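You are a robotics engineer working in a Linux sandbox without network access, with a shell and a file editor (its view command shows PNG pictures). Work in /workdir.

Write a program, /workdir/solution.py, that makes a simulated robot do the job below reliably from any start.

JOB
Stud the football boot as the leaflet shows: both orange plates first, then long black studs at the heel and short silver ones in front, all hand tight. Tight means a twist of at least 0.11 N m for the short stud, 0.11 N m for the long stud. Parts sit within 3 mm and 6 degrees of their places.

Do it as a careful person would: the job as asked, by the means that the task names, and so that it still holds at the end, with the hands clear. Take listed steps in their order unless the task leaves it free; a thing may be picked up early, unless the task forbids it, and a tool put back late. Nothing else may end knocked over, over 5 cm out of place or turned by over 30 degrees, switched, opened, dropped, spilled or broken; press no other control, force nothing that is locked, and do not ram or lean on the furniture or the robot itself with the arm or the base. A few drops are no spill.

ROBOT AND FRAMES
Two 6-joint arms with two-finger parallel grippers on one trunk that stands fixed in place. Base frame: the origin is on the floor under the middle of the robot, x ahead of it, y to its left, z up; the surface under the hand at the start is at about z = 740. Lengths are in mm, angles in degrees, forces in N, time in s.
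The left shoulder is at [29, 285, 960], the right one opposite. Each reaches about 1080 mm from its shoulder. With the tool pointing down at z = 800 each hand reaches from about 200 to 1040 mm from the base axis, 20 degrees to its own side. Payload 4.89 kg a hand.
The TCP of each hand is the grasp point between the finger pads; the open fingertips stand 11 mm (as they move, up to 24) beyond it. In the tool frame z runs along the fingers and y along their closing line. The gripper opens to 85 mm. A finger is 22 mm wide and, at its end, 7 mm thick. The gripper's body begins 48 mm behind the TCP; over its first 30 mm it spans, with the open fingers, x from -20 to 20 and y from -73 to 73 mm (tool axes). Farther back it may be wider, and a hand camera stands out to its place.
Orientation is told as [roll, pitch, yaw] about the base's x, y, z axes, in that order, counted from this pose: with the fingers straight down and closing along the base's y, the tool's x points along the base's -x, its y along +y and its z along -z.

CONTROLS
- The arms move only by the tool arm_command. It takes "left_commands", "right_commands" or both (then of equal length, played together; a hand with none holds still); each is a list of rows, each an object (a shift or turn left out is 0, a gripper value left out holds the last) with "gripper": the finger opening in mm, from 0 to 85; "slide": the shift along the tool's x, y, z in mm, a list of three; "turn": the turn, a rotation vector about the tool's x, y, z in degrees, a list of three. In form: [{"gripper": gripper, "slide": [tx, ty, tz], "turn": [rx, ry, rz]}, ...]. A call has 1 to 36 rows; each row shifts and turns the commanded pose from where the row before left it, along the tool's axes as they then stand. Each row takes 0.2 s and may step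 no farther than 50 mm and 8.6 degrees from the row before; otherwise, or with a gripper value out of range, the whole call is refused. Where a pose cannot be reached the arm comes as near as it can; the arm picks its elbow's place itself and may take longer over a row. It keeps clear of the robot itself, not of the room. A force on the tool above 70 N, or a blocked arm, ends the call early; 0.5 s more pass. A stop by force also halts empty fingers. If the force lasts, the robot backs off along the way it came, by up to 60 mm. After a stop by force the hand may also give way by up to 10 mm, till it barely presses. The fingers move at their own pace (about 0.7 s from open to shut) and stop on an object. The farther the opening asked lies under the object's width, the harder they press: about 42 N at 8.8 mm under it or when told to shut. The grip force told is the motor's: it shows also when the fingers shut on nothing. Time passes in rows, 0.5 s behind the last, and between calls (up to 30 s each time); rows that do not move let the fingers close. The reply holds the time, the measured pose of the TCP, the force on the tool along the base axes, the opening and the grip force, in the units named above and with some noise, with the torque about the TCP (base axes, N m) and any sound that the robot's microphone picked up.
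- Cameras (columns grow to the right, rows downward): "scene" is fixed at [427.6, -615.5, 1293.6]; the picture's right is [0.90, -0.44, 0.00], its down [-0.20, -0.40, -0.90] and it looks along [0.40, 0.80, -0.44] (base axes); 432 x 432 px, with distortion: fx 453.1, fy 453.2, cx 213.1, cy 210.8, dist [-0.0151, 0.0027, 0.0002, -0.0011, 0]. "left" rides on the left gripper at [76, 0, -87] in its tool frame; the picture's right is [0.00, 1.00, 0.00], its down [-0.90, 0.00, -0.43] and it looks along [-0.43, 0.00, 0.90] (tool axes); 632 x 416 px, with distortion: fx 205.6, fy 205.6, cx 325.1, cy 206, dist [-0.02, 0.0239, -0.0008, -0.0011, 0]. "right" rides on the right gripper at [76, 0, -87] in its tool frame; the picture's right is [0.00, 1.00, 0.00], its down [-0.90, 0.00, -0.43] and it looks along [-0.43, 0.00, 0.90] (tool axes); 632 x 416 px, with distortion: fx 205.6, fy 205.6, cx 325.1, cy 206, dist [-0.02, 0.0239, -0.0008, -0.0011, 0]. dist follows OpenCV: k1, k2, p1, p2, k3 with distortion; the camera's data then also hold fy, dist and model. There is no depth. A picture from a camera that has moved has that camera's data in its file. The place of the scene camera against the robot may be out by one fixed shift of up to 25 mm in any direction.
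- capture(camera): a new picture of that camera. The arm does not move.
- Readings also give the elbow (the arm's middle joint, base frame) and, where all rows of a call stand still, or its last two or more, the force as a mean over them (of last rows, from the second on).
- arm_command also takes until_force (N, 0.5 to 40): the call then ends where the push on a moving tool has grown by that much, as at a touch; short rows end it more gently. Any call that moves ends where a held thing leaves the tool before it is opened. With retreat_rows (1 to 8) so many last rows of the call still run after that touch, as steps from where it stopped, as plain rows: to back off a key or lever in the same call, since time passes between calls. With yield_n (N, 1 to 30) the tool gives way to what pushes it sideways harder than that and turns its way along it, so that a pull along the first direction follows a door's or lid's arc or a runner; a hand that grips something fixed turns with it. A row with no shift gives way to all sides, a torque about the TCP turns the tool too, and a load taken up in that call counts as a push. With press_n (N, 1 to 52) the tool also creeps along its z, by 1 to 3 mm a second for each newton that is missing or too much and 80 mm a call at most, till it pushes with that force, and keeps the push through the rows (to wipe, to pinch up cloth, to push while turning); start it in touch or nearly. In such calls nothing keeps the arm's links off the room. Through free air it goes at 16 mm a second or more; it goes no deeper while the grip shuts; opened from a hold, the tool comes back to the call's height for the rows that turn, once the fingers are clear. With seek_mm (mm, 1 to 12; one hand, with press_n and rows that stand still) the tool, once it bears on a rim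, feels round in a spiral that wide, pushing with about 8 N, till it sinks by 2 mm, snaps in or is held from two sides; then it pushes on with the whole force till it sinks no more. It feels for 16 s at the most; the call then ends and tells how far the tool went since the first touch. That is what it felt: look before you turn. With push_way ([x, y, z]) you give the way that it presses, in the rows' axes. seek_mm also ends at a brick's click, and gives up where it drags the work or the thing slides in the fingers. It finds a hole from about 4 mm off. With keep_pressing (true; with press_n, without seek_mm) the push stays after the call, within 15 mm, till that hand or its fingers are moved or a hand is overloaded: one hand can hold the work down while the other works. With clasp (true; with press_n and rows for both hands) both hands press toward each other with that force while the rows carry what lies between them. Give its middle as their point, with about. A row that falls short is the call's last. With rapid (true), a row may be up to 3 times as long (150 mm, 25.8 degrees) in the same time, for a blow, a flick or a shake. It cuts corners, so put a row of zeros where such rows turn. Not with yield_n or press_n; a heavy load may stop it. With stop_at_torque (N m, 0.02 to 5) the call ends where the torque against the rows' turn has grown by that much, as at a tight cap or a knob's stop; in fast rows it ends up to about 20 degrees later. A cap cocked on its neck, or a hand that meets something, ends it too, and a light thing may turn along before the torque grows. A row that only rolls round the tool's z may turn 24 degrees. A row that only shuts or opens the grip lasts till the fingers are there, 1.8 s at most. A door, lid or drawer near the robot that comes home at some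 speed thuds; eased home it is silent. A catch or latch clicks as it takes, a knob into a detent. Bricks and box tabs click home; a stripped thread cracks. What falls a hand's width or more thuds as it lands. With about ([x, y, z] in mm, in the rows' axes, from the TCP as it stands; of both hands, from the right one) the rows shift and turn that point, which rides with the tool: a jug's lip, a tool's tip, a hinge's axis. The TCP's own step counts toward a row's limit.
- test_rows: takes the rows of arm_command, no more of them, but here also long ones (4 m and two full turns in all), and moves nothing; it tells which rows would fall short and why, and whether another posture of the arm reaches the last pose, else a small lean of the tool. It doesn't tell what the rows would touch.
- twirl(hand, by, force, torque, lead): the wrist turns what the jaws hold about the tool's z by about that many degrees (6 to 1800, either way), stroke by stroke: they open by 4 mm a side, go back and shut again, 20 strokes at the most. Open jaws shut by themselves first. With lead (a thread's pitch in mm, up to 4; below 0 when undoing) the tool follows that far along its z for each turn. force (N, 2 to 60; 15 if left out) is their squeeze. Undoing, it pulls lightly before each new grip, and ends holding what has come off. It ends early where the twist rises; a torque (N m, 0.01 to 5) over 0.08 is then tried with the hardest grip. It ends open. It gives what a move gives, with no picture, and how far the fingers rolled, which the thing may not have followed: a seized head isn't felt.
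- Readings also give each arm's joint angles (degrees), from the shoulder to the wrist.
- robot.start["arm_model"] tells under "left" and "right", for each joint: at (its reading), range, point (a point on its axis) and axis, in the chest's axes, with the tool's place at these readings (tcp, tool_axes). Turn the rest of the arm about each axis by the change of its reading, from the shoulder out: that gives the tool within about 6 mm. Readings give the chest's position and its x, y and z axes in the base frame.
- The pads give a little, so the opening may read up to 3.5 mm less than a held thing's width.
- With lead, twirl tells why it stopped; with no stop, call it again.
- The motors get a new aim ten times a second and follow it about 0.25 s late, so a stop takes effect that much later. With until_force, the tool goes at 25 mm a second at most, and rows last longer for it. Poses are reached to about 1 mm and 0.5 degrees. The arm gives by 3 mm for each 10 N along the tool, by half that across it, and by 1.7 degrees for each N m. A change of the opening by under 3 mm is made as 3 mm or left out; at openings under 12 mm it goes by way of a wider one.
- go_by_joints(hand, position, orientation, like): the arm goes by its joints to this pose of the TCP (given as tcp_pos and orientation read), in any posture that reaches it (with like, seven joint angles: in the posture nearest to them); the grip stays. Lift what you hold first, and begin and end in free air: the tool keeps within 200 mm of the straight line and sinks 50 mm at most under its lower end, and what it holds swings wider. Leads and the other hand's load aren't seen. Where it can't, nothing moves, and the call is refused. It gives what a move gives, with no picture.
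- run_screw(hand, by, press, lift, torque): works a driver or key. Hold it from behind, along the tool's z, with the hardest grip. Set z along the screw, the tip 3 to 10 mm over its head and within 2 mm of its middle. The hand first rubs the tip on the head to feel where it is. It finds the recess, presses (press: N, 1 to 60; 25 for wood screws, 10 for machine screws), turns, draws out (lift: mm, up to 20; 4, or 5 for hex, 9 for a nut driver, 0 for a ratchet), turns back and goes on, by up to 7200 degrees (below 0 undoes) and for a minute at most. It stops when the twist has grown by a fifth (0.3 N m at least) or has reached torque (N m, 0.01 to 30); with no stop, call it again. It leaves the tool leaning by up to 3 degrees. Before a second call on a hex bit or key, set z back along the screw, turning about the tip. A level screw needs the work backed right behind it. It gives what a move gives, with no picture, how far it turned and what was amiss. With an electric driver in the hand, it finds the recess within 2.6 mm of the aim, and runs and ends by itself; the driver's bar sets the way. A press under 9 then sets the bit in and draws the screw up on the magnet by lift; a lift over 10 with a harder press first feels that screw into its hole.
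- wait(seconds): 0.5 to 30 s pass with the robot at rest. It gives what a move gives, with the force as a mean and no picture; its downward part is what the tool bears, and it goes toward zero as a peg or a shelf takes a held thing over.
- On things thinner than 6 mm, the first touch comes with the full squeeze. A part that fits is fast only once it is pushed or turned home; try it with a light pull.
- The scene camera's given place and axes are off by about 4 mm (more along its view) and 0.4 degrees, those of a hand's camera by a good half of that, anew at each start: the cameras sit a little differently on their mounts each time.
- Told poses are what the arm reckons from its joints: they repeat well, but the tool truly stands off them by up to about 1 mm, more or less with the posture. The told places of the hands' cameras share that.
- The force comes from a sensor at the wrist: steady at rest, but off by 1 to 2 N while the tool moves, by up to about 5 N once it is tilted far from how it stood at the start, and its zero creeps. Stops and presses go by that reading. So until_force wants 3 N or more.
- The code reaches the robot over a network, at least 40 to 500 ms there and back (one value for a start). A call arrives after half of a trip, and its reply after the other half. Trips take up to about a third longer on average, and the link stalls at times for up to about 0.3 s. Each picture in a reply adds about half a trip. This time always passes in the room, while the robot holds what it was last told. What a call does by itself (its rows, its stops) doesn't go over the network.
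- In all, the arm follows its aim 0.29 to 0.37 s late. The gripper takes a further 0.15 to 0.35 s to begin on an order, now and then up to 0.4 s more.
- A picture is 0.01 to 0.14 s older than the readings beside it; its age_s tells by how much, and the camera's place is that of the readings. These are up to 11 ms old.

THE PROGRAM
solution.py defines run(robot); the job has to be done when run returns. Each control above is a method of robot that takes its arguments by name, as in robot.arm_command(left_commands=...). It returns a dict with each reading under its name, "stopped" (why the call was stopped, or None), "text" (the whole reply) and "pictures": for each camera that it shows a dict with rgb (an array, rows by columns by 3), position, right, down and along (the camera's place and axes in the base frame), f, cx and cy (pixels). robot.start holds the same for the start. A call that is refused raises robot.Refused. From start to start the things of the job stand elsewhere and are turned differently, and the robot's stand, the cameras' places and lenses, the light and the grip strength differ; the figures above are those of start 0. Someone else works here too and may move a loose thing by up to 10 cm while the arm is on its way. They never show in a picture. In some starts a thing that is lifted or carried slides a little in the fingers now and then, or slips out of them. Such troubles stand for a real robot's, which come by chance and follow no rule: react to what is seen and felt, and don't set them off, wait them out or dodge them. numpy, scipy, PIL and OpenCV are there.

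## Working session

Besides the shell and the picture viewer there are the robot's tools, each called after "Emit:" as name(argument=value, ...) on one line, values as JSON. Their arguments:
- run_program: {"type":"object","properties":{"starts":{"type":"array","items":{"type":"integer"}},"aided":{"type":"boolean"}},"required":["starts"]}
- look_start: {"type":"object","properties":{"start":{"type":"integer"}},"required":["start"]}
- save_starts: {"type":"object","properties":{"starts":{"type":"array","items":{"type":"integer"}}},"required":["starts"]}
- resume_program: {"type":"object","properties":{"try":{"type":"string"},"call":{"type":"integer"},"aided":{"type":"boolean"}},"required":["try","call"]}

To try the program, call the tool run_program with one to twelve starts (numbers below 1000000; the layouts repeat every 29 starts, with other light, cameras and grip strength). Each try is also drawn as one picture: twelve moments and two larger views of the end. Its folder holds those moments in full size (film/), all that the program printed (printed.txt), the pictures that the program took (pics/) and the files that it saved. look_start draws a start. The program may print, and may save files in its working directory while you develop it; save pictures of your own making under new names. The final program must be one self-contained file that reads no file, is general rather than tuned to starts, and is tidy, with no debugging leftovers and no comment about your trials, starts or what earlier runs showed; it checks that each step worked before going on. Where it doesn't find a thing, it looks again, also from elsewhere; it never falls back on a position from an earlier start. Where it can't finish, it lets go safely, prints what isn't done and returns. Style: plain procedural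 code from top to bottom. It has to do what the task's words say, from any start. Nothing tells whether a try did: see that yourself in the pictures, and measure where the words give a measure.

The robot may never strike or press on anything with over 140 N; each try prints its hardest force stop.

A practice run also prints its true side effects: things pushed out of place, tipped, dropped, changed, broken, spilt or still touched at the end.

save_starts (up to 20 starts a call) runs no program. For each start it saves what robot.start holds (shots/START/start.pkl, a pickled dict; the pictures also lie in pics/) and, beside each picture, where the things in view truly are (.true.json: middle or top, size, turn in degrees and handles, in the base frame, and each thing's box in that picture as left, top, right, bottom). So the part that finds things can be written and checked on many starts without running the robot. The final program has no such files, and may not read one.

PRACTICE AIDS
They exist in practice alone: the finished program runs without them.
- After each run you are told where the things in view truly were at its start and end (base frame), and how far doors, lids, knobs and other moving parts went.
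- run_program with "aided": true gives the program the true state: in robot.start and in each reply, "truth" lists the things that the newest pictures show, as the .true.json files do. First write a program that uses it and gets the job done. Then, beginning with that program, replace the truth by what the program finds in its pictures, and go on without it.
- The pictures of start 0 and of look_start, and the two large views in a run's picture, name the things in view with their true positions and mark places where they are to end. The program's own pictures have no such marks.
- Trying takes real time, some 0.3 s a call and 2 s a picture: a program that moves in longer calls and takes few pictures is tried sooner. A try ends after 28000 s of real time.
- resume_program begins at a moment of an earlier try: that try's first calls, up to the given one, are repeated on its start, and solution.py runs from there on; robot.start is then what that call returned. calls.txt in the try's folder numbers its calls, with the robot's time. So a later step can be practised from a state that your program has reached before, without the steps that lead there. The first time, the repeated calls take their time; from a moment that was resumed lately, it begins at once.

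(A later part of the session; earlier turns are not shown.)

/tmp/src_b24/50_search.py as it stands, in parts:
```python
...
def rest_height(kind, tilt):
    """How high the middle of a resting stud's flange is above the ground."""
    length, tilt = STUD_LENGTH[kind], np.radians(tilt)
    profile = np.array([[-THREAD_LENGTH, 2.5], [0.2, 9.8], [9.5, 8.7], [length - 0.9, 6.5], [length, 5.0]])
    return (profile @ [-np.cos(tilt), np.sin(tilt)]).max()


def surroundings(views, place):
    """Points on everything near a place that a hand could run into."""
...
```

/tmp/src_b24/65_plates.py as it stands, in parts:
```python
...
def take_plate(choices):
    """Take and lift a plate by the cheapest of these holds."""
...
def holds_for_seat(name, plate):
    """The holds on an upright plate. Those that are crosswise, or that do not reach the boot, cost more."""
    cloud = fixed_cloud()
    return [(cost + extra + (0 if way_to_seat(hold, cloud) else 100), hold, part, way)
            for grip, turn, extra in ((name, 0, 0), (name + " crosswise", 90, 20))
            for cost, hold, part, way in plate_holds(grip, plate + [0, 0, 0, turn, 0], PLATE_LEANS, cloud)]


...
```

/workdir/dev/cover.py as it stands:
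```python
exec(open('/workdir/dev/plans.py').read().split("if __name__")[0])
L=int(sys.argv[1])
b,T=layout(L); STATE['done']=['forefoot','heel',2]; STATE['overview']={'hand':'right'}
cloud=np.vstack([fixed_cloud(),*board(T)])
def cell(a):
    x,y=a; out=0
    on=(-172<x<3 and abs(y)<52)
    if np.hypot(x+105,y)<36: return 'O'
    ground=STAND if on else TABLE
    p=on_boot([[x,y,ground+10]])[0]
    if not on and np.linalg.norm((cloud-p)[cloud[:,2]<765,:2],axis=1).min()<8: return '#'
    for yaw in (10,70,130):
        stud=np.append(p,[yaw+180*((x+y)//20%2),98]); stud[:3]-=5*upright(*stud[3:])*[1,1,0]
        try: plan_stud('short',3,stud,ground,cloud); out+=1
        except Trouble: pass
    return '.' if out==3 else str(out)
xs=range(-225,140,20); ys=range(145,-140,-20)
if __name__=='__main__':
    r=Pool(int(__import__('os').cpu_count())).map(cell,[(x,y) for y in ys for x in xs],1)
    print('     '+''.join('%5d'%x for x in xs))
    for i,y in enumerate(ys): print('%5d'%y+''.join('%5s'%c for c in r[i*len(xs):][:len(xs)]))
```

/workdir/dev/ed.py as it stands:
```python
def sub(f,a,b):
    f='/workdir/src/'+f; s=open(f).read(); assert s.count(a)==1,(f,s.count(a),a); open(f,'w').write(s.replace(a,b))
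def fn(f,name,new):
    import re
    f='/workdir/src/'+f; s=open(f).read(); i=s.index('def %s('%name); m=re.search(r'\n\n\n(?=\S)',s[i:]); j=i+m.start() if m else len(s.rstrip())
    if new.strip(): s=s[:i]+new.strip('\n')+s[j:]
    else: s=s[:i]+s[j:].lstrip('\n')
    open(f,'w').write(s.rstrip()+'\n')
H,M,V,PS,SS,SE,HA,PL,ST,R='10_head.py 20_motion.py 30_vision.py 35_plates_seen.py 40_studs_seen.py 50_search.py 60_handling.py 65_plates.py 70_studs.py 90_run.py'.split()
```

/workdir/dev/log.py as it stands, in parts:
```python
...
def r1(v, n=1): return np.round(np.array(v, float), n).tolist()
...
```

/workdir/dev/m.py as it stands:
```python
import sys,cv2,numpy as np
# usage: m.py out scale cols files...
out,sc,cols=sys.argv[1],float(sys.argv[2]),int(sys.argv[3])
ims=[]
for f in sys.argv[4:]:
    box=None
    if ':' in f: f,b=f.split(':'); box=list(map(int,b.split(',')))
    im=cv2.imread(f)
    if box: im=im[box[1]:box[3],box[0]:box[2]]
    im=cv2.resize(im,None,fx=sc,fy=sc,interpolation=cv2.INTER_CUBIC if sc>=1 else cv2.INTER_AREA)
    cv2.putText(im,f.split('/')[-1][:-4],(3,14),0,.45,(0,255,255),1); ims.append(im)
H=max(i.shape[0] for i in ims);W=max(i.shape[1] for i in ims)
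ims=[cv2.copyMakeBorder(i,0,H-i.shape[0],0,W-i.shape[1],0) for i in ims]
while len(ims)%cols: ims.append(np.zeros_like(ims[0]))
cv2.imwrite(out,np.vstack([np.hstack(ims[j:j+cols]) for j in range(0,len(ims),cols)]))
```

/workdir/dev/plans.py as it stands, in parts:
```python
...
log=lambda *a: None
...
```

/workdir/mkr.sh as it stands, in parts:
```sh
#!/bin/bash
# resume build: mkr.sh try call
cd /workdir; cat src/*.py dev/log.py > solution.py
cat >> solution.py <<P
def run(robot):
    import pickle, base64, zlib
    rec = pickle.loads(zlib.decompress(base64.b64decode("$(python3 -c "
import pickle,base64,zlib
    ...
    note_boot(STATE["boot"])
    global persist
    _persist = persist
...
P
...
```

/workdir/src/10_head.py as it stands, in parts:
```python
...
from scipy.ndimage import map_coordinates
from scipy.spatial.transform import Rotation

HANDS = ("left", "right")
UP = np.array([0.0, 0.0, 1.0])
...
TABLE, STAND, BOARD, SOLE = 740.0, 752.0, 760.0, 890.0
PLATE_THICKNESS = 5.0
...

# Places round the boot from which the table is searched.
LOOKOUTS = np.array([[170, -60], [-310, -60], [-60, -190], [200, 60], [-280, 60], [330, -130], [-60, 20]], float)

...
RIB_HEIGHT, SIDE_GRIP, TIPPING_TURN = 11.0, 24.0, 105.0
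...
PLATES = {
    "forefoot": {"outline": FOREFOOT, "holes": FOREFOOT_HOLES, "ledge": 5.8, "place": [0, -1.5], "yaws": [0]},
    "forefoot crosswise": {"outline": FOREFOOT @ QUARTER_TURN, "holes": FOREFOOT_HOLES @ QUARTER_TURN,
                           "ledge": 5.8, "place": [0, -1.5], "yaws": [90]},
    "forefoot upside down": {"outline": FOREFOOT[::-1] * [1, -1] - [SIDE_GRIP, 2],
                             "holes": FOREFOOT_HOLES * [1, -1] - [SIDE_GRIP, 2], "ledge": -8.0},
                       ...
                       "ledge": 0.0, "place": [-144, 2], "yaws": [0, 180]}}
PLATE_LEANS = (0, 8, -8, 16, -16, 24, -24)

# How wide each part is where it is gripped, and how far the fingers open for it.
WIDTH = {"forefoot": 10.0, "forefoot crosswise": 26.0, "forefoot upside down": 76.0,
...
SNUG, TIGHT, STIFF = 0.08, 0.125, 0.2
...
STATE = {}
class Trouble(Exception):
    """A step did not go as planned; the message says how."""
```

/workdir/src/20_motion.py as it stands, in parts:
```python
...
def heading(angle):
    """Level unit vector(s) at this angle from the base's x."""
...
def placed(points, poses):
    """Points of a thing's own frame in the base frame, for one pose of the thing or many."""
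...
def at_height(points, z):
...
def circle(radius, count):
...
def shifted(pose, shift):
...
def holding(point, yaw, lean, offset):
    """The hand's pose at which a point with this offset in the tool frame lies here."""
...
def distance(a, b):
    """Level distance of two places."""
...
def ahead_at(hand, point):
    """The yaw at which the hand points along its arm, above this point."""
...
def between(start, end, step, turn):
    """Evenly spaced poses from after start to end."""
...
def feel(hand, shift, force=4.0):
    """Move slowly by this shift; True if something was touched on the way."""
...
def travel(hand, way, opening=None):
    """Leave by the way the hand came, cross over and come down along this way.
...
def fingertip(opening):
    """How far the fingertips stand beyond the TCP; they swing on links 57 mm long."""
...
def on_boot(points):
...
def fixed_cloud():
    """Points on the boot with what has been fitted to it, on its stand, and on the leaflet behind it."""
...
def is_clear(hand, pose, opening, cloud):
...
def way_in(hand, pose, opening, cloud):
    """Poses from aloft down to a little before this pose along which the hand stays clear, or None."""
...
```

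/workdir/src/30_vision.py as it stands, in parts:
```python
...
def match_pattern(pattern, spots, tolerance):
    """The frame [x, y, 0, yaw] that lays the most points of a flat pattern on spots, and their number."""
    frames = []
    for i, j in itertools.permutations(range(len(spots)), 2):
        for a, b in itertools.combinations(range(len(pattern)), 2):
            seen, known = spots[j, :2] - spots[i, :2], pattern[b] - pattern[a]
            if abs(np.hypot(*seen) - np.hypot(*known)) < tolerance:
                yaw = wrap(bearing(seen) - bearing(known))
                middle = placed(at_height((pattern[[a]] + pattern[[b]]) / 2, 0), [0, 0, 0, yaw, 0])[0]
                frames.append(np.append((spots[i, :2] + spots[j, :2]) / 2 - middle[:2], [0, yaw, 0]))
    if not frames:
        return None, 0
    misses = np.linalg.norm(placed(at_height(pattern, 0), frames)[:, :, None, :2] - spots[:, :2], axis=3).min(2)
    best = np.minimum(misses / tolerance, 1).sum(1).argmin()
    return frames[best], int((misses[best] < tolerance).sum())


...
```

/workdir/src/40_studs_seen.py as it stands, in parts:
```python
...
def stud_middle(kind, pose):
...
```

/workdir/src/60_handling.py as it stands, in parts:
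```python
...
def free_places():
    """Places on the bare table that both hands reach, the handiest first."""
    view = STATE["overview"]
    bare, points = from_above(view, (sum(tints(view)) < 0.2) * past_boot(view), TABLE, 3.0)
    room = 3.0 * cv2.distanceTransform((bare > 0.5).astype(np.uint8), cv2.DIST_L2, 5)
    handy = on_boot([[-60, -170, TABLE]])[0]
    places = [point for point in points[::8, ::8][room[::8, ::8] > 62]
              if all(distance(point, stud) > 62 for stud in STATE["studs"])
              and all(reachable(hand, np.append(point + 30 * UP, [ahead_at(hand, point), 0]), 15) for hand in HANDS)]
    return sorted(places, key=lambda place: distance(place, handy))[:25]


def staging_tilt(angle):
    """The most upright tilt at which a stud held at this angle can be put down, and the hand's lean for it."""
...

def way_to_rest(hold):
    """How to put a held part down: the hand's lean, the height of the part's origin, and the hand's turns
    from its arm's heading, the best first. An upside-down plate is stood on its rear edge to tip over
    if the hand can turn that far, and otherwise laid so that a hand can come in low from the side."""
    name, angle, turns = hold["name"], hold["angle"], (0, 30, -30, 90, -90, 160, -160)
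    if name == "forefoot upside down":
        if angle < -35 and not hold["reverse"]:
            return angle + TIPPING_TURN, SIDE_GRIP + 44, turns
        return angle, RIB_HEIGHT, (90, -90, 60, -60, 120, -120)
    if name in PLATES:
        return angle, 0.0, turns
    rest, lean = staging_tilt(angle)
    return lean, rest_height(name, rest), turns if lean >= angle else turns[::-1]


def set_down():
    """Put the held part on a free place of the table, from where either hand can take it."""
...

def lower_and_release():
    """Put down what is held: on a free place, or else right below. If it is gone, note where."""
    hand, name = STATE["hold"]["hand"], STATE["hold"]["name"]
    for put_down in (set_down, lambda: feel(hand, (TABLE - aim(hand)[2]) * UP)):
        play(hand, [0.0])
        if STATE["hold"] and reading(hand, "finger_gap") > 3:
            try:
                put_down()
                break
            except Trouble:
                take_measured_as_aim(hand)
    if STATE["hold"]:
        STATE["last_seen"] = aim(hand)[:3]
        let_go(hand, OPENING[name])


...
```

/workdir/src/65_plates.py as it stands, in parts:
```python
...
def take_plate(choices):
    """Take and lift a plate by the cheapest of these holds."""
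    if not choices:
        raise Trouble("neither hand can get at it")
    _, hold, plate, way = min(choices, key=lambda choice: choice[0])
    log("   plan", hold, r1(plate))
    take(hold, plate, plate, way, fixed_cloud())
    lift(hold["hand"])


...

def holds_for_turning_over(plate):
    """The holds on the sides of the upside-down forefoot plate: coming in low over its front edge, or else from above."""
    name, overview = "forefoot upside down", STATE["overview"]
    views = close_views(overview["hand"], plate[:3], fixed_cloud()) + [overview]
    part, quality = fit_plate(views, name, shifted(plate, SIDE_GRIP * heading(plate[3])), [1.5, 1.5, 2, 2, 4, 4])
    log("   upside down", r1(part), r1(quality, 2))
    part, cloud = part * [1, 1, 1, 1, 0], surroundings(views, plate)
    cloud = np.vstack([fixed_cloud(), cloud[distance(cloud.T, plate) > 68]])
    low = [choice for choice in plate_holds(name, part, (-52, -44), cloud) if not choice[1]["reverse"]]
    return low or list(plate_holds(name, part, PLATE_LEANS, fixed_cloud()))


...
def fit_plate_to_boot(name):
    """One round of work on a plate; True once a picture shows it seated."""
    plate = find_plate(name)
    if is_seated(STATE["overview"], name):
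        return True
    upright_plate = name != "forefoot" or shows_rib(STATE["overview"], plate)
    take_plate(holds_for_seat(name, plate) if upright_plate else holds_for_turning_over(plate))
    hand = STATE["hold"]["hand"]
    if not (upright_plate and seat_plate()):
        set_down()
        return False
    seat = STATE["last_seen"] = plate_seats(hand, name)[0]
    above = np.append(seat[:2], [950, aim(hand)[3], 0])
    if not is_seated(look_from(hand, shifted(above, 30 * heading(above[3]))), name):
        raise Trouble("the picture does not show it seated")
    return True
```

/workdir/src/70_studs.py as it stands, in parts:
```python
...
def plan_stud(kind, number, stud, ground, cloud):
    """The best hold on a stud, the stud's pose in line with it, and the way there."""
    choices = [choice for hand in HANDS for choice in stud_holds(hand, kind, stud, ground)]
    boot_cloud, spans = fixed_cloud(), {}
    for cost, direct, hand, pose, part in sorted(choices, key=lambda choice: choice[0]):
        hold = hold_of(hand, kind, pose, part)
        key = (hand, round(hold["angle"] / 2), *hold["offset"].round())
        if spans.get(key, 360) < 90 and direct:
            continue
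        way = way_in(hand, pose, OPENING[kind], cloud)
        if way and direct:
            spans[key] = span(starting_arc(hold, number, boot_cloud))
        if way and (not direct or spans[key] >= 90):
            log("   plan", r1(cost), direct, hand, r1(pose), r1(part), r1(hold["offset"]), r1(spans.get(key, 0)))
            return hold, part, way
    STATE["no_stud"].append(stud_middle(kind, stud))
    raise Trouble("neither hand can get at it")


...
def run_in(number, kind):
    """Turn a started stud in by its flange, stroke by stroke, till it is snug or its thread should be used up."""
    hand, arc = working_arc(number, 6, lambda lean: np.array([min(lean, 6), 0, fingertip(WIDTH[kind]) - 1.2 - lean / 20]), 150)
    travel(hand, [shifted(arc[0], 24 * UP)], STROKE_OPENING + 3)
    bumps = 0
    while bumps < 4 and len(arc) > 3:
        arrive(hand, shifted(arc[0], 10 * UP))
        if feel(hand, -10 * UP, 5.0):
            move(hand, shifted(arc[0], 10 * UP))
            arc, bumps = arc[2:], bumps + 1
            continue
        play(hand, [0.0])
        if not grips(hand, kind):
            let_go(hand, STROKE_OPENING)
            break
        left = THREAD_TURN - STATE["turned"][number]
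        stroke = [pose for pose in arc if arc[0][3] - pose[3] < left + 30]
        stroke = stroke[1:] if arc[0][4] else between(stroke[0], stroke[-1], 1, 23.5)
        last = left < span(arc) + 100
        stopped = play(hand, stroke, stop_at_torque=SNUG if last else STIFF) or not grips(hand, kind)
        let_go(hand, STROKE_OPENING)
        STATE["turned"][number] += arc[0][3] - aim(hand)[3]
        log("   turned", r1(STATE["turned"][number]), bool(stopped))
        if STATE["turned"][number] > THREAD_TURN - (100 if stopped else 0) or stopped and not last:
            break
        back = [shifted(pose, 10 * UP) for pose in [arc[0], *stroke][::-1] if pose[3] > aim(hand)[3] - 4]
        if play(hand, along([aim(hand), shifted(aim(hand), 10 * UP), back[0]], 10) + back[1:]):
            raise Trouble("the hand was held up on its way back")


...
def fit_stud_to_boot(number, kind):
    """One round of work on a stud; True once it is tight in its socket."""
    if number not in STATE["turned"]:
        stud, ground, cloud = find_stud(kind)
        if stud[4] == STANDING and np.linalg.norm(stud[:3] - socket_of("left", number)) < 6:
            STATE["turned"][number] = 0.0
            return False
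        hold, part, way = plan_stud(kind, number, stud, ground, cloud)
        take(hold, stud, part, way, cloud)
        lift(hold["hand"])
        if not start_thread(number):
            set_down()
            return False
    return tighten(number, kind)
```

Emit:
resume_program(try="018_start90", call=51, aided=true)

```text
start 90: the program ran to its end; ended at 309 s after 84 calls; force stops 0; side effects: none; picture: runs/029_start90/film.png
truly, at the start (base frame, mm): forefoot plate middle [715.0, 213.0, 768.0], turned -64.0 degrees; heel plate middle [807.0, 259.0, 762.0], turned -64.0 degrees; short stud middle [772.0, -128.0, 765.0], turned -118.0 degrees; short stud middle [724.0, -217.0, 765.0], turned -118.0 degrees; short stud middle [819.0, -154.0, 765.0], turned -118.0 degrees; short stud middle [796.0, -198.0, 765.0], turned -118.0 degrees; long stud middle [748.0, -173.0, 768.0], turned -118.0 degrees; long stud middle [821.0, -268.0, 748.0], turned -164.0 degrees; plate rest middle [755.0, 233.0, 750.0], turned -64.0 degrees; stud holder middle [772.0, -185.0, 750.0], turned -118.0 degrees
truly, at the end (base frame, mm): forefoot plate middle [871.0, -49.0, 898.0], turned -90.0 degrees; heel plate middle [807.0, 259.0, 762.0], turned -64.0 degrees; short stud middle [772.0, -128.0, 765.0], turned -118.0 degrees; short stud middle [724.0, -217.0, 765.0], turned -118.0 degrees; short stud middle [819.0, -154.0, 765.0], turned -118.0 degrees; short stud middle [796.0, -198.0, 765.0], turned -118.0 degrees; long stud middle [748.0, -173.0, 768.0], turned -118.0 degrees; long stud middle [821.0, -268.0, 748.0], turned -164.0 degrees; stud holder middle [772.0, -185.0, 750.0], turned -118.0 degrees; boot leaflet middle [1157.0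, -2.0, 873.0], turned -90.0 degrees; plate rest middle [755.0, 234.0, 750.0], turned -64.0 degrees
The forefoot plate: neither hand can get at it.
The forefoot plate: stopped in row 27 (right hand): the held thing left the tool; the commanded pose is now the measured one.
dev limit
```

```bash
cd /workdir; cut -c1-190 runs/029_start90/log.txt | grep -E -v '^#[0-9]+ t' | head -40
```

```text
#55 capture left
#58 capture left
#61 capture left
#65 capture left
#69 capture right
#73 capture left
#77 capture left
   plate forefoot [582.3, 149.5, 740.0, -29.9, 0.0] [574.3, 145.5, 740.2, -28.9, -3.5] 0.18
   seated? [-7.88, 4.5, 1.5, 2.0, 0.0] 0.01
#82 capture left
#86 capture left
   upside down [591.5, 133.6, 736.0, -30.9, -2.0] 0.07
TROUBLE The forefoot plate neither hand can get at it
#91 capture right
   plate forefoot [586.3, 151.5, 740.0, -29.9, 0.0] [588.2, 145.1, 757.8, -28.2, 5.0] 0.27
   seated? [6.38, -11.06, -2.81, -0.25, 0.0] 0.02
#96 capture right
#100 capture right
   upside down [609.1, 138.6, 751.1, -30.8, 1.2] 0.29
   plan {'hand': 'right', 'name': 'forefoot upside down', 'reverse': np.False_, 'offset': array([-4. , -0. , 10.9]), 'angle': np.float64(-44.0)} [609.1, 138.6, 751.1, -30.8, 0.0]
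#105 capture right
   plate forefoot upside down [609.1, 138.6, 751.1, -30.8, 0.0] [609.2, 138.3, 751.8, -30.6, 2.0] 0.28
   refit forefoot upside down [0.09, -0.28, 0.62, 0.25, 2.0] 0.28
    >> heard: thud
TROUBLE The forefoot plate stopped in row 27 (right hand): the held thing left the tool; the commanded pose is now the measured one
#116 capture right
   plate forefoot [584.6, -40.5, 740.0, 200.1, 0.0] [586.1, -40.5, 740.8, 199.8, -1.0] 0.28
   seated? [8.06, -10.5, -1.69, -1.25, 0.0] 0.02
   plan {'hand': 'right', 'name': 'forefoot', 'reverse': np.True_, 'offset': array([ 0. ,  0. , 30.9]), 'angle': np.float64(0.0)} [586.1, -40.6, 740.0, 199.8, 0.0]
#121 capture right
   plate forefoot [586.1, -40.6, 740.0, 199.8, 0.0] [586.3, -38.8, 740.2, 200.1, 1.0] 0.27
   refit forefoot [0.38, 1.78, 0.0, 0.38, 0.0] 0.27
#128 capture right
   truth-held [0.3, -0.1, 0.4] -90.0 0 expected lean 0.2
   held forefoot [-0.66, -0.38, -0.09, -0.12, 0.87] 0.24
   touch True [-0.23, -0.46, -0.0, 359.92, 0.2]
#135 capture right
   seated? [-0.75, -0.94, -0.94, -0.5, 0.0] 0.2
END
```

```bash
cd /workdir; grep -E 'turned|twist' runs/020_start91/log.txt | cut -c1-150 | head -30; echo; grep -E 'turned|twist' runs/018_start91/log.txt | cut -c1-150 | sed -n '1,44p' | tr '\n' ';' | sed 's/   / /g'; echo; echo; sed -n '200,346p' runs/025_start119/log.txt | grep -E 'turned|twist|caught' | tr '\n' ';'
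```

```text
 turned 124.9 True; twists [0.05, 0.03, 0.02, 0.03, 0.03, 0.02, 0.03, 0.02, 0.02, 0.05, 0.04] 0.02 0.03; twist 0.007 124.9; turned 179.4 False; turned 257.5 True; twists [0.06, 0.03, 0.04, 0.06, 0.04, 0.1, 0.11, 0.15, 0.14, 0.11, 0.11] 0.04 -0.01; twist 0.113 257.5; turned 312.2 True; twists [0.04, 0.03, 0.04, 0.03, 0.05, 0.06, 0.1, 0.1, 0.13, 0.12, 0.13] 0.02 0.0; twist 0.11 312.2; turned 366.5 True; twists [0.03, 0.04, 0.08, 0.09, 0.08, 0.07, 0.08, 0.12, 0.1, 0.07, 0.11] 0.03 -0.01; twist 0.09 366.5; turned 421.0 True; twists [0.03, 0.05, 0.05, 0.07, 0.08, 0.1, 0.1, 0.1, 0.1, 0.13, 0.12] -0.0 0.02; twist 0.103 421.0; turned 476.0 True; twists [0.03, 0.01, 0.04, 0.04, 0.04, 0.04, 0.06, 0.04, 0.03, 0.06, 0.04] 0.01 0.02; twist 0.028 476.0; turned 530.6 False; turned 858.6 False; turned 1186.5 False; turned 250.2 False; turned 406.1 False; turned 562.3 False; turned 718.7 False; turned 874.8 False; turned 1031.3 False; turned 1187.1 False; turned 1343.5 False; turned 1499.5 False; turned 1529.9 True; twists [0.12, 0.14, 0.18, 0.14, 0.15, 0.1, 0.16, 0.14, 0.11, 0.1, 0.13] 0.052 0.021; twist 0.083 1529.9; turned 1584.3 True; twists [0.17, 0.13, 0.15, 0.17, 0.14, 0.06, 0.12, 0.14, 0.16, 0.07, 0.13] 0.051 0.011; twist 0.092 1584.3; turned 1639.1 True; twists [0.17, 0.13, 0.12, 0.15, 0.16, 0.15, 0.08, 0.12, 0.12, 0.09, 0.11] 0.041 0.011; twist 0.083 1639.1; turned 1693.8 True;

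   caught 93.71428571428572;   turned 234.3 False;   turned 374.9 False;   turned 515.6 False;   turned 656.2 False;   turned 796.9 False;   turned 937.4 False;   turned 1078.2 False;   turned 1218.4 False;   turned 1359.2 False;   turned 1461.3 True;   twists [0.02, 0.04, 0.05, 0.02, 0.05, 0.02, 0.03, 0.03] 0.083 0.001 proud 1.2 lean 12.0;   twist -0.008 1461.3;   turned 1299.2 True;   twists [0.01, 0.2, 0.17, 0.2, 0.18, 0.19, 0.17, 0.18] 0.055 0.011 proud 1.0 lean 12.0;   twist 0.151 1299.2;
```

```bash
cd /workdir; for d in runs/02[45]_start*; do grep -B1 -E 'twists' $d/log.txt | true; grep -E 'turned|twist' $d/log.txt | awk -v d=${d:5} '/turned/{t=$2;s=$3} /twists/{p=$(NF-2); l=$NF} /twist /{printf "%s/%s/%s/%s/%s  ", int(t), substr(s,1,1), p, int(l), $2} END{print d}'; done
```

```text
1528/T/0.0/0/0.2  1532/T/0.4/12/0.151  1569/F/-1.2/0/0.206  1546/T/-0.8/12/0.155  1524/T/0.0/0/0.208  1533/T/-0.2/0/0.211  024_start103
1527/T/-0.4/0/0.227  1530/T/0.0/12/0.161  1532/T/-0.6/0/0.239  1569/F/-0.2/12/0.167  1528/T/-0.2/0/0.214  1526/T/-0.4/0/0.209  024_start104
1528/T/-0.4/0/0.197  1528/T/-0.4/0/0.218  1535/T/-0.4/0/0.226  1528/T/-0.2/0/0.218  024_start108
1531/T/-0.8/0/0.223  1541/T/-0.2/6/0.189  1527/T/-1.0/0/0.24  1529/T/-0.4/0/0.198  1529/T/-0.4/0/0.212  024_start87
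1527/T/-0.6/0/0.232  233/T/2.6/12/-0.005  1100/T/2.0/12/0.007  1230/T/1.4/12/-0.016  1520/T/0.6/12/0.002  1380/T/0.2/12/0.004  1380/T/-0.2/12/0.133  1533/T/-0.6/0/0.22  1533/T/-0.6/6/0.146  1535/T/-0.6/0/0.201  1533/T/-0.2/6/0.176  024_start90
1530/T/0.0/0/0.214  1528/T/0.0/0/0.208  1536/T/0.2/0/0.221  1526/T/0.2/0/0.147  1532/T/0.0/0/0.206  1528/T/0.0/0/0.205  024_start99
1530/T/-0.2/0/0.169  1529/T/-0.2/0/0.195  1530/T/-0.2/0/0.223  1529/T/-0.2/0/0.198  1532/T/-0.2/0/0.197  1531/T/0.0/0/0.198  025_start108
1527/T/0.0/0/0.224  1546/T/0.0/0/0.235  1528/T/-0.2/0/0.219  1538/T/0.0/0/0.24  1554/T/-0.8/0/0.207  1533/T/-0.8/0/0.21  025_start111
1528/T/-0.2/0/0.213  1529/T/-0.2/0/0.225  1529/T/-0.4/0/0.22  1540/T/-0.2/0/0.197  1539/T/-0.4/0/0.195  1540/T/0.0/0/0.17  025_start112
1534/T/0.0/0/0.234  1528/T/-0.4/6/0.152  1530/T/0.0/0/0.216  1537/T/0.0/0/0.238  1539/T/-0.6/0/0.204  1528/T/-0.4/0/0.186  025_start113
1531/T/-0.2/0/0.227  1533/T/-0.2/0/0.231  1523/T/-0.2/0/0.243  1530/T/-0.2/0/0.213  1526/T/-0.6/0/0.192  1531/T/-0.6/0/0.19  025_start114
1526/T/-0.4/0/0.227  1530/T/1.4/6/0.178  1538/T/-0.4/0/0.204  1537/T/-0.8/0/0.217  1528/T/1.0/0/0.198  1531/T/1.0/0/0.211  025_start115
1529/T/0.0/0/0.213  1527/T/0.0/6/0.121  1490/T/0.2/6/0.143  1530/T/0.0/0/0.221  1525/T/-0.2/0/0.241  1522/T/0.2/0/0.177  1533/T/0.2/0/0.201  025_start116
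1529/T/0.0/0/0.213  1529/T/0.2/0/0.184  1529/T/-0.2/0/0.188  1530/T/0.0/0/0.242  1525/T/0.2/0/0.209  1529/T/-0.2/0/0.207  025_start117
1529/T/0.0/0/0.202  1528/T/-0.2/6/0.163  1529/T/-0.4/0/0.216  1555/T/0.0/6/0.214  1529/T/-0.2/0/0.196  1532/T/-0.4/0/0.152  025_start118
1532/T/0.6/0/0.229  1461/T/1.2/12/-0.008  1299/T/1.0/12/0.151  1520/T/0.6/0/0.227  1545/T/0.6/6/0.19  1533/T/-0.4/0/0.197  025_start119
1527/T/-0.4/0/0.2  1536/T/0.8/6/0.151  1521/T/-0.4/0/0.232  1532/T/-0.2/0/0.214  1531/T/0.6/0/0.206  1523/T/0.6/0/0.201  025_start120
1524/T/-1.0/0/0.219  1536/T/0.6/6/0.164  1533/T/-0.8/0/0.22  1540/T/-0.8/0/0.209  1527/T/0.4/0/0.217  1540/T/0.4/0/0.193  025_start121
```

```bash
cd /workdir; n=$(grep -n 'turned 233' runs/024_start90/log.txt | cut -d: -f1); sed -n "$((n-8)),$((n+1))p" runs/024_start90/log.txt | cut -c1-230; sed -n "$n,$((n+175))p" runs/024_start90/log.txt | grep -E 'stop_at|twists|turned' | cut -c1-200 | sed -E 's/\{.stop_at_torque.: //; s/stopped in //' | head -40
```

```text
#187 t399.8 r n1  [892.5, -16.1, 926.3] [-0.1, -15.6, -22.1] F [-0.2, 0.3, -0.9] T [-0.02, -0.08, 0.0] g 26.9 0.1 
#188 t404.4 r n18  [898.5, -25.0, 968.4] [-0.5, -30.1, 95.6] F [2.3, 1.1, 1.5] T [-0.21, 0.25, 0.18] g 26.9 0.0 
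#189 t405.6 r n2  [899.6, -24.8, 946.3] [0.3, -30.1, 95.5] F [2.5, 1.3, 1.8] T [-0.27, 0.28, 0.19] g 26.9 0.0 
#190 t406.9 r n2  [900.0, -24.7, 932.4] [0.3, -30.1, 95.6] F [2.3, 1.0, 1.6] T [-0.21, 0.25, 0.18] g 26.9 0.0 
#191 t408.7 r n5 {'until_force': 5.0} [899.6, -24.8, 922.6] [0.3, -30.1, 95.5] F [2.1, 1.4, 1.4] T [-0.23, 0.23, 0.18] g 26.9 0.1 
#192 t410.4 r n1  [899.6, -24.8, 922.6] [0.3, -30.1, 95.5] F [2.3, 1.6, 1.4] T [-0.24, 0.23, 0.17] g 17.9 29.5 
#193 t415.1 r n18 {'stop_at_torque': 0.2} [894.9, -14.5, 923.4] [0.1, -30.1, -44.9] F [0.6, 2.9, -2.1] T [-0.09, -0.19, 0.05] g 17.9 29.7 STOP stopped in row 18 (right hand): the torque grew by the amount asked; the commanded pose
#194 t417.0 r n1  [894.9, -14.5, 923.5] [0.1, -30.1, -44.8] F [-0.9, 0.1, -2.5] T [-0.11, -0.24, 0.06] g 23.7 0.0 
   turned 233.8 True
#195 t423.1 r n26  [897.4, -17.4, 964.7] [-0.1, -11.9, 56.8] F [1.2, 0.8, 0.2] T [-0.08, 0.15, 0.01] g 23.7 0.1 
   turned 233.8 True
   twists [0.04, 0.03, -0.0, 0.02, 0.01, -0.04, -0.04, -0.01] 0.01 -0.017 proud 2.6 lean 12.0
#215 t458.8 r n18 0.2} [894.5, -14.3, 924.2] [0.3, -29.8, -45.5] F [-3.9, 4.2, -1.1] T [-0.13, -0.08, 0.03] g 17.6 29.5 
   turned 961.1 False
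#221 t475.3 r n18 0.2} [894.6, -14.2, 923.5] [-0.1, -29.7, -44.9] F [-1.5, 3.7, -2.4] T [-0.14, -0.17, 0.0] g 17.6 29.6 STOP row 18 (right hand): the torque grew by the a
   turned 1100.9 True
   twists [-0.02, 0.01, -0.0, 0.01, -0.03, -0.01, -0.05, -0.01] 0.009 -0.036 proud 2.0 lean 12.0
#243 t518.9 r n18 0.2} [894.2, -13.8, 924.7] [0.4, -30.2, -45.6] F [-2.2, 3.0, -2.1] T [-0.16, -0.17, 0.05] g 17.3 29.7 STOP row 18 (right hand): the torque grew by the a
   turned 1230.7 True
   twists [0.0, -0.01, 0.01, 0.0, -0.01, -0.0, -0.01, -0.02] 0.03 -0.016 proud 1.4 lean 12.0
#265 t562.2 r n18 0.2} [894.7, -14.4, 924.7] [0.3, -30.0, -45.4] F [-1.0, 6.9, -0.8] T [-0.06, -0.18, 0.09] g 17.3 30.0 
   turned 1380.8 False
#272 t579.9 r n18 0.08} [894.7, -14.6, 924.0] [0.1, -30.1, -44.7] F [-1.9, 3.2, -2.0] T [-0.15, -0.13, 0.0] g 17.3 30.2 STOP row 18 (right hand): the torque grew by the a
   turned 1520.7 True
   twists [0.03, 0.01, 0.04, 0.01, -0.01, 0.02, 0.0, 0.01] 0.038 -0.026 proud 0.6 lean 12.0
#294 t624.6 r n18 0.2} [894.6, -14.4, 923.6] [0.3, -30.0, -45.7] F [-3.0, 2.7, -2.7] T [-0.15, -0.21, 0.09] g 17.3 29.9 STOP row 18 (right hand): the torque grew by the a
   turned 1380.7 True
   twists [0.02, 0.01, 0.03, -0.01, 0.02, 0.03, 0.0, 0.01] 0.019 -0.007 proud 0.2 lean 12.0
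#316 t668.2 r n18 0.2} [894.5, -14.4, 924.5] [0.3, -29.8, -45.5] F [-0.9, 3.3, -3.0] T [-0.21, -0.28, 0.05] g 17.3 29.8 STOP row 18 (right hand): the torque grew by the a
   turned 1380.2 True
   twists [0.03, 0.02, 0.05, 0.08, 0.11, 0.15, 0.13, 0.16] 0.019 -0.017 proud -0.2 lean 12.0
```

```bash
cd /workdir; python3 - <<'E'
exec(open('dev/ed.py').read())
sub(ST,'''stop_at_torque=SNUG if last else STIFF) or not''','''stop_at_torque=(SNUG if last else STIFF) + arc[0][4] / 200) or not''')
fn(HA,'way_to_rest','''
def way_to_rest(hold):
    """How to put a held part down: the hand's lean, the height of the part's origin, and the hand's turns
    from its arm's heading, the best first. An upside-down plate is stood on its rear edge to tip over along
    the table if the hand can turn that far, and otherwise laid so that a hand can come in low from the side."""
    name, angle, turns = hold["name"], hold["angle"], (0, 30, -30, 90, -90, 160, -160)
    if name == "forefoot upside down":
        turns = (90, -90, 60, -60, 120, -120)
        if angle < -35 and not hold["reverse"]:
            return angle + TIPPING_TURN, SIDE_GRIP + 44, turns + (30, -30)
        return angle, RIB_HEIGHT, turns
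    if name in PLATES:
        return angle, 0.0, turns
    rest, lean = staging_tilt(angle)
    return lean, rest_height(name, rest), turns if lean >= angle else turns[::-1]
''')
sub(HA,'''    room = 3.0''','''    bare[:, 0] = 0
    room = 3.0''')
E
for d in runs/02[345]_start*; do grep -E '^   touch \[|^   pull|caught' $d/log.txt | awk -v d=${d:5} '/touch/{printf "%s ", $4} /pull/{if($NF>0.5) printf "P%s ", $NF} END{print d}' | tr -d ']'; done; ./mkr.sh 023_start108 50 1
```

```text
0.52 -0.84 -0.84 -1.03 -1.22 -2.78 023_start100
-1.22 -1.03 -1.42 -1.03 -0.84 0.52 023_start101
-1.03 -1.03 -1.42 -1.42 -1.03 -1.03 023_start102
023_start103
-1.42 -1.22 -0.84 -1.42 -1.22 -1.42 023_start104
-1.22 -0.45 -1.61 -1.22 -1.22 -1.61 023_start105
-1.03 -1.22 -1.03 -1.03 -0.64 -1.03 023_start106
-1.03 -1.22 -1.22 -1.22 -1.22 -0.84 023_start107
023_start108
-1.42 -0.64 -1.22 -0.64 -0.84 P0.7 0.32 P0.8 023_start109
-1.61 -0.84 -0.06 -1.03 1.49 1.29 P0.8 023_start110
-1.42 -1.22 -1.22 023_start99
-0.84 -1.42 -0.84 -1.61 -1.22 -0.26 024_start103
-1.03 -1.22 -1.42 -1.61 -1.22 -1.03 024_start104
-1.22 -1.61 -1.22 -1.03 024_start108
-1.03 -1.22 -0.26 -1.22 -0.64 024_start87
-1.42 -1.42 -1.22 -1.42 -1.22 -1.22 024_start90
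0.52 -1.22 -0.45 -1.42 1.49 -1.22 024_start99
-1.42 -0.64 -1.22 -1.03 -1.03 -0.84 025_start108
-1.22 -1.61 -1.22 -1.22 -1.03 -0.84 025_start111
-1.22 1.29 3.04 -1.42 0.52 -0.45 025_start112
-0.84 -0.45 -1.22 -1.03 -0.64 -0.45 025_start113
-1.03 -0.26 -1.22 -1.22 -0.45 -0.64 025_start114
-1.22 -1.22 -1.22 -1.03 -1.03 -2.97 025_start115
-2.0 -0.64 -1.22 -1.22 -0.84 -1.22 025_start116
-1.42 -1.22 -1.22 -1.42 -1.42 0.91 025_start117
-1.03 -1.61 -1.22 -1.42 -1.22 -1.22 025_start118
-0.84 2.84 -1.03 -1.03 -1.03 025_start119
-1.22 -1.03 -1.42 -1.81 -0.06 -1.22 025_start120
-1.61 -1.42 -1.61 -1.22 -1.03 -1.22 025_start121
```

Emit:
resume_program(try="023_start108", call=50, aided=true)

```text
start 108: the program ran to its end; ended at 577 s after 223 calls; force stops 0; side effects: none; picture: runs/030_start108/film.png
truly, at the start (base frame, mm): forefoot plate middle [729.0, 417.0, 768.0], turned -96.0 degrees; heel plate middle [831.0, 407.0, 762.0], turned -96.0 degrees; short stud middle [656.0, -1.0, 765.0], turned -72.0 degrees; short stud middle [687.0, -96.0, 765.0], turned -72.0 degrees; short stud middle [905.0, -3.0, 750.0], turned 153.0 degrees; short stud middle [723.0, -32.0, 765.0], turned -72.0 degrees; long stud middle [672.0, -49.0, 768.0], turned -72.0 degrees; long stud middle [738.0, -80.0, 768.0], turned -72.0 degrees; stud holder middle [697.0, -41.0, 750.0], turned -72.0 degrees
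truly, at the end (base frame, mm): forefoot plate middle [800.0, 336.0, 748.0], turned -97.0 degrees; heel plate middle [811.0, 416.0, 760.0], turned -69.0 degrees; short stud middle [656.0, -1.0, 765.0], turned -72.0 degrees; short stud middle [687.0, -96.0, 765.0], turned -72.0 degrees; short stud middle [905.0, -3.0, 750.0], turned 153.0 degrees; short stud middle [723.0, -32.0, 765.0], turned -72.0 degrees; long stud middle [672.0, -49.0, 768.0], turned -72.0 degrees; long stud middle [738.0, -80.0, 768.0], turned -72.0 degrees
The forefoot plate: stopped in row 8 (left hand): the held thing left the tool; the commanded pose is now the measured one.
The forefoot plate: neither hand can get at it.
The forefoot plate: neither hand can get at it.
The forefoot plate: neither hand can get at it.
The forefoot plate: neither hand can get at it.
The forefoot plate: neither hand can get at it.
The forefoot plate: neither hand can get at it.
The forefoot plate: neither hand can get at it.
The forefoot plate: neither hand can get at it.
The forefoot plate: neither hand can get at it.
The forefoot plate: neither hand can get at it.
The forefoot plate: neither hand can get at it.
The forefoot plate: neither hand can get at it.
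The forefoot plate: neither hand can get at it.
The forefoot plate: neither hand can get at it.
```

```bash
cd /workdir; cut -c1-170 runs/030_start108/log.txt | sed -n '18,52p'; python3 dev/m.py v/a.png 1 2 $(ls runs/030_start108/v_*.png | sed -n '4,7p')
```

```text
#64 t123.8 l n33  [776.6, 360.7, 964.6] [0.3, -0.1, 79.7] F [1.2, 0.5, -0.5] T [-0.08, 0.17, -0.02] g 50.4 0.1 
#65 t125.3 l n1  [776.6, 360.7, 964.6] [0.3, -0.1, 79.7] F [1.3, 0.5, 0.0] T [-0.09, 0.19, -0.03] g 85.2 0.2 
#66 t127.5 l n7  [776.4, 361.2, 846.9] [0.3, -0.1, 79.7] F [0.6, 0.2, 0.2] T [-0.04, 0.09, 0.01] g 85.2 0.1 
#67 t130.5 l n4 {'until_force': 12.0} [776.5, 361.3, 799.8] [0.3, -0.1, 79.7] F [1.1, 0.0, 0.3] T [0.0, 0.16, 0.0] g 85.2 0.2 
#68 capture left
   plate forefoot upside down [776.9, 360.8, 761.4, 259.8, 0.0] [777.2, 361.6, 760.9, 259.9, 0.0] 0.19
   refit forefoot upside down [0.47, 1.41, -1.38, 0.25, 0.0] 0.19
#69 t132.4 l n3  [777.3, 362.6, 784.8] [0.3, -0.1, 79.7] F [0.5, 0.1, 0.6] T [-0.02, 0.08, -0.01] g 85.2 0.2 
#70 t134.8 l n8 {'until_force': 4.0} [777.4, 362.6, 770.3] [0.5, -0.1, 79.7] F [0.6, -0.2, 3.8] T [0.04, 0.28, 0.01] g 85.2 0.3 
#71 t136.7 l n1  [777.2, 363.0, 774.4] [0.6, -0.2, 80.1] F [-1.2, -0.7, 10.5] T [0.16, 0.45, -0.01] g 76.0 41.1 
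#72 t137.9 l n2  [776.9, 362.3, 775.2] [-0.3, -0.1, 79.9] F [1.7, 1.3, 2.3] T [0.11, 0.21, -0.09] g 76.0 40.3 
#73 t140.2 l n16  [776.5, 360.3, 923.2] [-0.3, 0.1, 80.0] F [1.5, 1.2, -0.7] T [-0.19, 0.21, -0.02] g 0.0 19.6 STOP stopped in row 8 (left hand): the held thing left the 
TROUBLE The forefoot plate stopped in row 8 (left hand): the held thing left the tool; the commanded pose is now the measured one
#74 t141.1 l n1  [776.6, 360.4, 923.3] [-0.4, 0.1, 80.0] F [1.2, 1.2, -0.9] T [-0.17, 0.18, -0.01] g 0.0 33.9 
#75 t142.1 l n1  [776.6, 360.4, 923.3] [-0.4, 0.1, 80.0] F [1.2, 1.2, -0.8] T [-0.18, 0.18, -0.02] g 0.0 33.5 
#76 t144.0 l n1  [776.6, 360.4, 923.3] [-0.4, 0.1, 80.0] F [1.4, 1.0, -0.8] T [-0.15, 0.2, -0.02] g 85.2 0.0 
#77 t145.5 l n4  [776.6, 360.4, 964.8] [0.1, 0.0, 80.0] F [0.7, -0.6, -0.2] T [0.07, 0.09, -0.02] g 85.2 0.1 
#78 t148.5 l n11  [777.0, 439.2, 1000.2] [-0.1, 0.1, 12.3] F [1.3, -0.1, -0.7] T [0.02, 0.17, -0.01] g 85.2 0.0 
#79 t149.6 l n2  [777.0, 439.1, 1000.1] [-0.1, 0.1, 12.4] F [1.2, -0.1, -0.7] T [0.01, 0.16, -0.01] g 85.2 0.1 
#80 capture left
   plate forefoot [798.9, 339.7, 760.0, -90.1, 0.0] [803.2, 334.4, 743.2, -95.8, 11.0] 0.28
   seated? [-3.75, -13.5, -1.5, -1.5, 0.0] 0.01
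#81 t154.2 l n11  [791.3, 351.6, 964.6] [-0.1, -14.9, -56.4] F [0.8, -0.6, -1.0] T [0.05, 0.11, -0.03] g 85.2 0.0 
#82 t155.8 l n1  [791.3, 351.6, 964.5] [-0.1, -14.9, -56.3] F [0.6, -0.6, -1.1] T [0.05, 0.08, -0.03] g 50.4 0.1 
#83 t157.9 l n7  [791.7, 351.1, 848.6] [-0.1, -14.9, -56.3] F [0.8, -0.2, -0.7] T [0.01, 0.11, -0.05] g 50.4 0.0 
#84 t161.1 l n5 {'until_force': 12.0} [795.4, 345.1, 798.1] [-0.1, -14.9, -56.3] F [1.0, -0.6, -0.3] T [0.04, 0.14, -0.04] g 50.4 0.1 
#85 capture left
#86 t165.8 l n19  [759.5, 329.7, 965.6] [0.0, -29.9, 3.6] F [1.0, 0.0, 0.7] T [0.02, 0.17, 0.01] g 50.4 0.2 
#87 t168.0 l n7  [760.1, 329.6, 841.6] [0.0, -29.9, 3.5] F [0.2, -0.5, 1.0] T [0.07, 0.1, 0.05] g 50.4 0.1 
#88 t171.2 l n5 {'until_force': 12.0} [773.3, 331.2, 791.8] [0.0, -29.9, 3.6] F [0.9, -0.4, 0.4] T [0.05, 0.13, 0.05] g 50.4 0.0 
#89 capture left
   upside down [799.7, 312.2, 751.2, -97.7, 1.0] 0.24
TROUBLE The forefoot plate neither hand can get at it
#90 t175.8 l n11  [759.8, 329.8, 965.7] [0.0, -29.9, 3.6] F [0.7, -0.3, -0.3] T [0.06, 0.06, 0.03] g 50.4 0.2 
#91 t177.8 l n6  [777.2, 439.7, 1000.4] [0.1, 0.2, 12.2] F [0.8, -0.4, -0.6] T [0.05, 0.12, -0.01] g 50.4 0.0 
```

View /workdir/v/a.png

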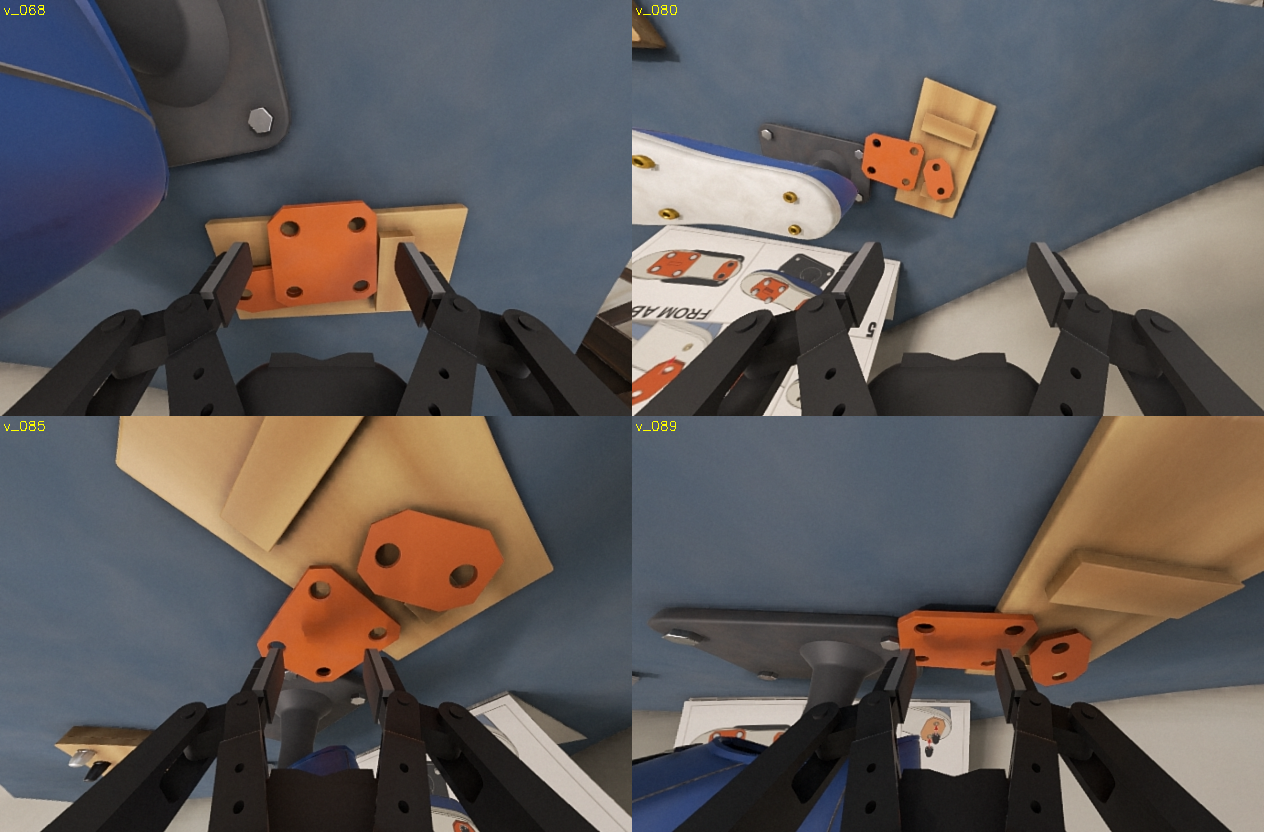

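```bash
cd /workdir; python3 - <<'E'
exec(open('dev/ed.py').read())
sub(H,'''# Places round the boot from which the table is searched.
''','''# The open stretch of table before the boot, and places round the boot from which the table is searched.
OPEN_TABLE = np.array([[-60, -170, TABLE]])
''')
sub(H,'from scipy.spatial.transform','from scipy.spatial import KDTree\nfrom scipy.spatial.transform')
sub(HA,'''    handy = on_boot([[-60, -170, TABLE]])[0]
''','')
sub(HA,'distance(place, handy))[:25]','distance(place, on_boot(OPEN_TABLE)[0]))[:25]')
sub(HA,'''def lower_and_release():''','''def draw_out(rim, tops, cloud):
    """Set the shut fingertips on a part that no hand can grip, and draw it some way toward the open table.
    The part is given by points of its rim, and by the points of its top that may be pressed."""
    obstacles = KDTree(cloud[(cloud[:, 2] > rim[:, 2].min()) & (cloud[:, 2] < BOARD + 70), :2])

    def cost(shift):
        passed = np.vstack([rim + share * shift for share in (0.3, 0.6, 1.0)])
        return 200 * (obstacles.query(passed[:, :2])[0] < 7).mean() + distance(tops[0] + shift, on_boot(OPEN_TABLE)[0])

    for shift, lean, top, hand, turn in itertools.product(sorted(circle(45, 16), key=cost)[:4], DRAWING_LEANS, tops,
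                                                          HANDS, sorted(range(-160, 161, 20), key=abs)):
        pose = holding(top, ahead_at(hand, top) + turn, lean, np.array([11 * np.sign(lean), 0, fingertip(0)]))
        lane = between(pose, shifted(pose, shift), 15, 8)
        way = all(is_clear(hand, passed, 0, cloud) for passed in lane) and way_in(hand, shifted(pose, 6 * UP), 0, cloud)
        if way:
            log("   draw", hand, r1(pose), r1(shift))
            STATE["failed"][hand].append(pose)
            travel(hand, way + [shifted(pose, 6 * UP)], 0)
            if feel(hand, -18 * UP):
                feel(hand, shift, 15.0)
            STATE["last_seen"] = top + shift
            return
    raise Trouble("neither hand can get at it")


def lower_and_release():''')
sub(H,'''PLATE_LEANS = (0, 8, -8, 16, -16, 24, -24)
''','''PLATE_LEANS = (0, 8, -8, 16, -16, 24, -24)
DRAWING_LEANS = (0, 15, -15, 30, -30, 40, -45, -56)
''')
sub(PL,'''    if not choices:
        raise Trouble("neither hand can get at it")
''','')
sub(PL,'''def holds_for_turning_over(plate):''','''def round_plate(views, plate):
    """Points on everything near a resting plate but itself."""
    cloud = surroundings(views, plate)
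    return np.vstack([fixed_cloud(), cloud[distance(cloud.T, plate) > 68]])


def holds_for_turning_over(plate):''')
sub(PL,'''    part, cloud = part * [1, 1, 1, 1, 0], surroundings(views, plate)
    cloud = np.vstack([fixed_cloud(), cloud[distance(cloud.T, plate) > 68]])
''','''    part, cloud = part * [1, 1, 1, 1, 0], round_plate(views, plate)
    plate[:4] = shifted(part, -SIDE_GRIP * heading(part[3]))[:4]
''')
sub(PL,'''    take_plate(holds_for_seat(name, plate) if upright_plate else holds_for_turning_over(plate))
''','''    choices = holds_for_seat(name, plate) if upright_plate else holds_for_turning_over(plate)
    if not choices:
        rim = at_height(PLATES[name]["outline"], 0)
        draw_out(placed(rim, plate), placed(0.55 * rim + PLATE_THICKNESS * UP, plate), round_plate([STATE["overview"]], plate))
        return False
    take_plate(choices)
''')
sub(ST,'''    STATE["no_stud"].append(stud_middle(kind, stud))
    raise Trouble("neither hand can get at it")''','''    return None''')
sub(ST,'''"""The best hold on a stud, the stud's pose in line with it, and the way there."""''','''"""The best hold on a stud, the stud's pose in line with it, and the way there; or None."""''')
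sub(ST,'''        hold, part, way = plan_stud(kind, number, stud, ground, cloud)
''','''        plan = plan_stud(kind, number, stud, ground, cloud)
        if not plan:
            middle = stud_middle(kind, stud)
            STATE["no_stud"].append(middle)
            draw_out(middle + circle(9, 8), middle + [9 * UP], cloud)
            STATE["no_stud"].pop()
            return False
        hold, part, way = plan
''')
E
./mkr.sh 030_start108 80 1; grep -n 'plan_stud' dev/plans.py dev/cover.py | cut -c1-120
```

```text
dev/plans.py:37:            h,p,w=plan_stud(kind,3 if kind=='short' else 1,stud,ground,cloud); sp=span(starting_arc(h,3 
dev/cover.py:14:        try: plan_stud('short',3,stud,ground,cloud); out+=1
```

Emit:
resume_program(try="030_start108", call=80, aided=true)

```text
start 108: the program ran to its end; ended at 246 s after 44 calls; force stops 0; side effects: none; picture: runs/031_start108/film.png
truly, at the start (base frame, mm): forefoot plate middle [729.0, 417.0, 768.0], turned -96.0 degrees; heel plate middle [831.0, 407.0, 762.0], turned -96.0 degrees; short stud middle [656.0, -1.0, 765.0], turned -72.0 degrees; short stud middle [687.0, -96.0, 765.0], turned -72.0 degrees; short stud middle [905.0, -3.0, 750.0], turned 153.0 degrees; short stud middle [723.0, -32.0, 765.0], turned -72.0 degrees; long stud middle [672.0, -49.0, 768.0], turned -72.0 degrees; long stud middle [738.0, -80.0, 768.0], turned -72.0 degrees; stud holder middle [697.0, -41.0, 750.0], turned -72.0 degrees
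truly, at the end (base frame, mm): forefoot plate middle [836.0, 129.0, 898.0], turned -90.0 degrees; heel plate middle [833.0, 407.0, 762.0], turned -96.0 degrees; short stud middle [656.0, -1.0, 765.0], turned -72.0 degrees; short stud middle [687.0, -96.0, 765.0], turned -72.0 degrees; short stud middle [905.0, -3.0, 750.0], turned 153.0 degrees; short stud middle [723.0, -32.0, 765.0], turned -72.0 degrees; long stud middle [672.0, -49.0, 768.0], turned -72.0 degrees; long stud middle [738.0, -80.0, 768.0], turned -72.0 degrees; stud holder middle [697.0, -41.0, 750.0], turned -72.0 degrees; boot leaflet middle [1109.0, 158.0, 873.0], turned -90.0 degrees; plate rest middle [778.0, 412.0, 750.0], turned -97.0 degrees
The forefoot plate: the arm fell short.
dev limit
```

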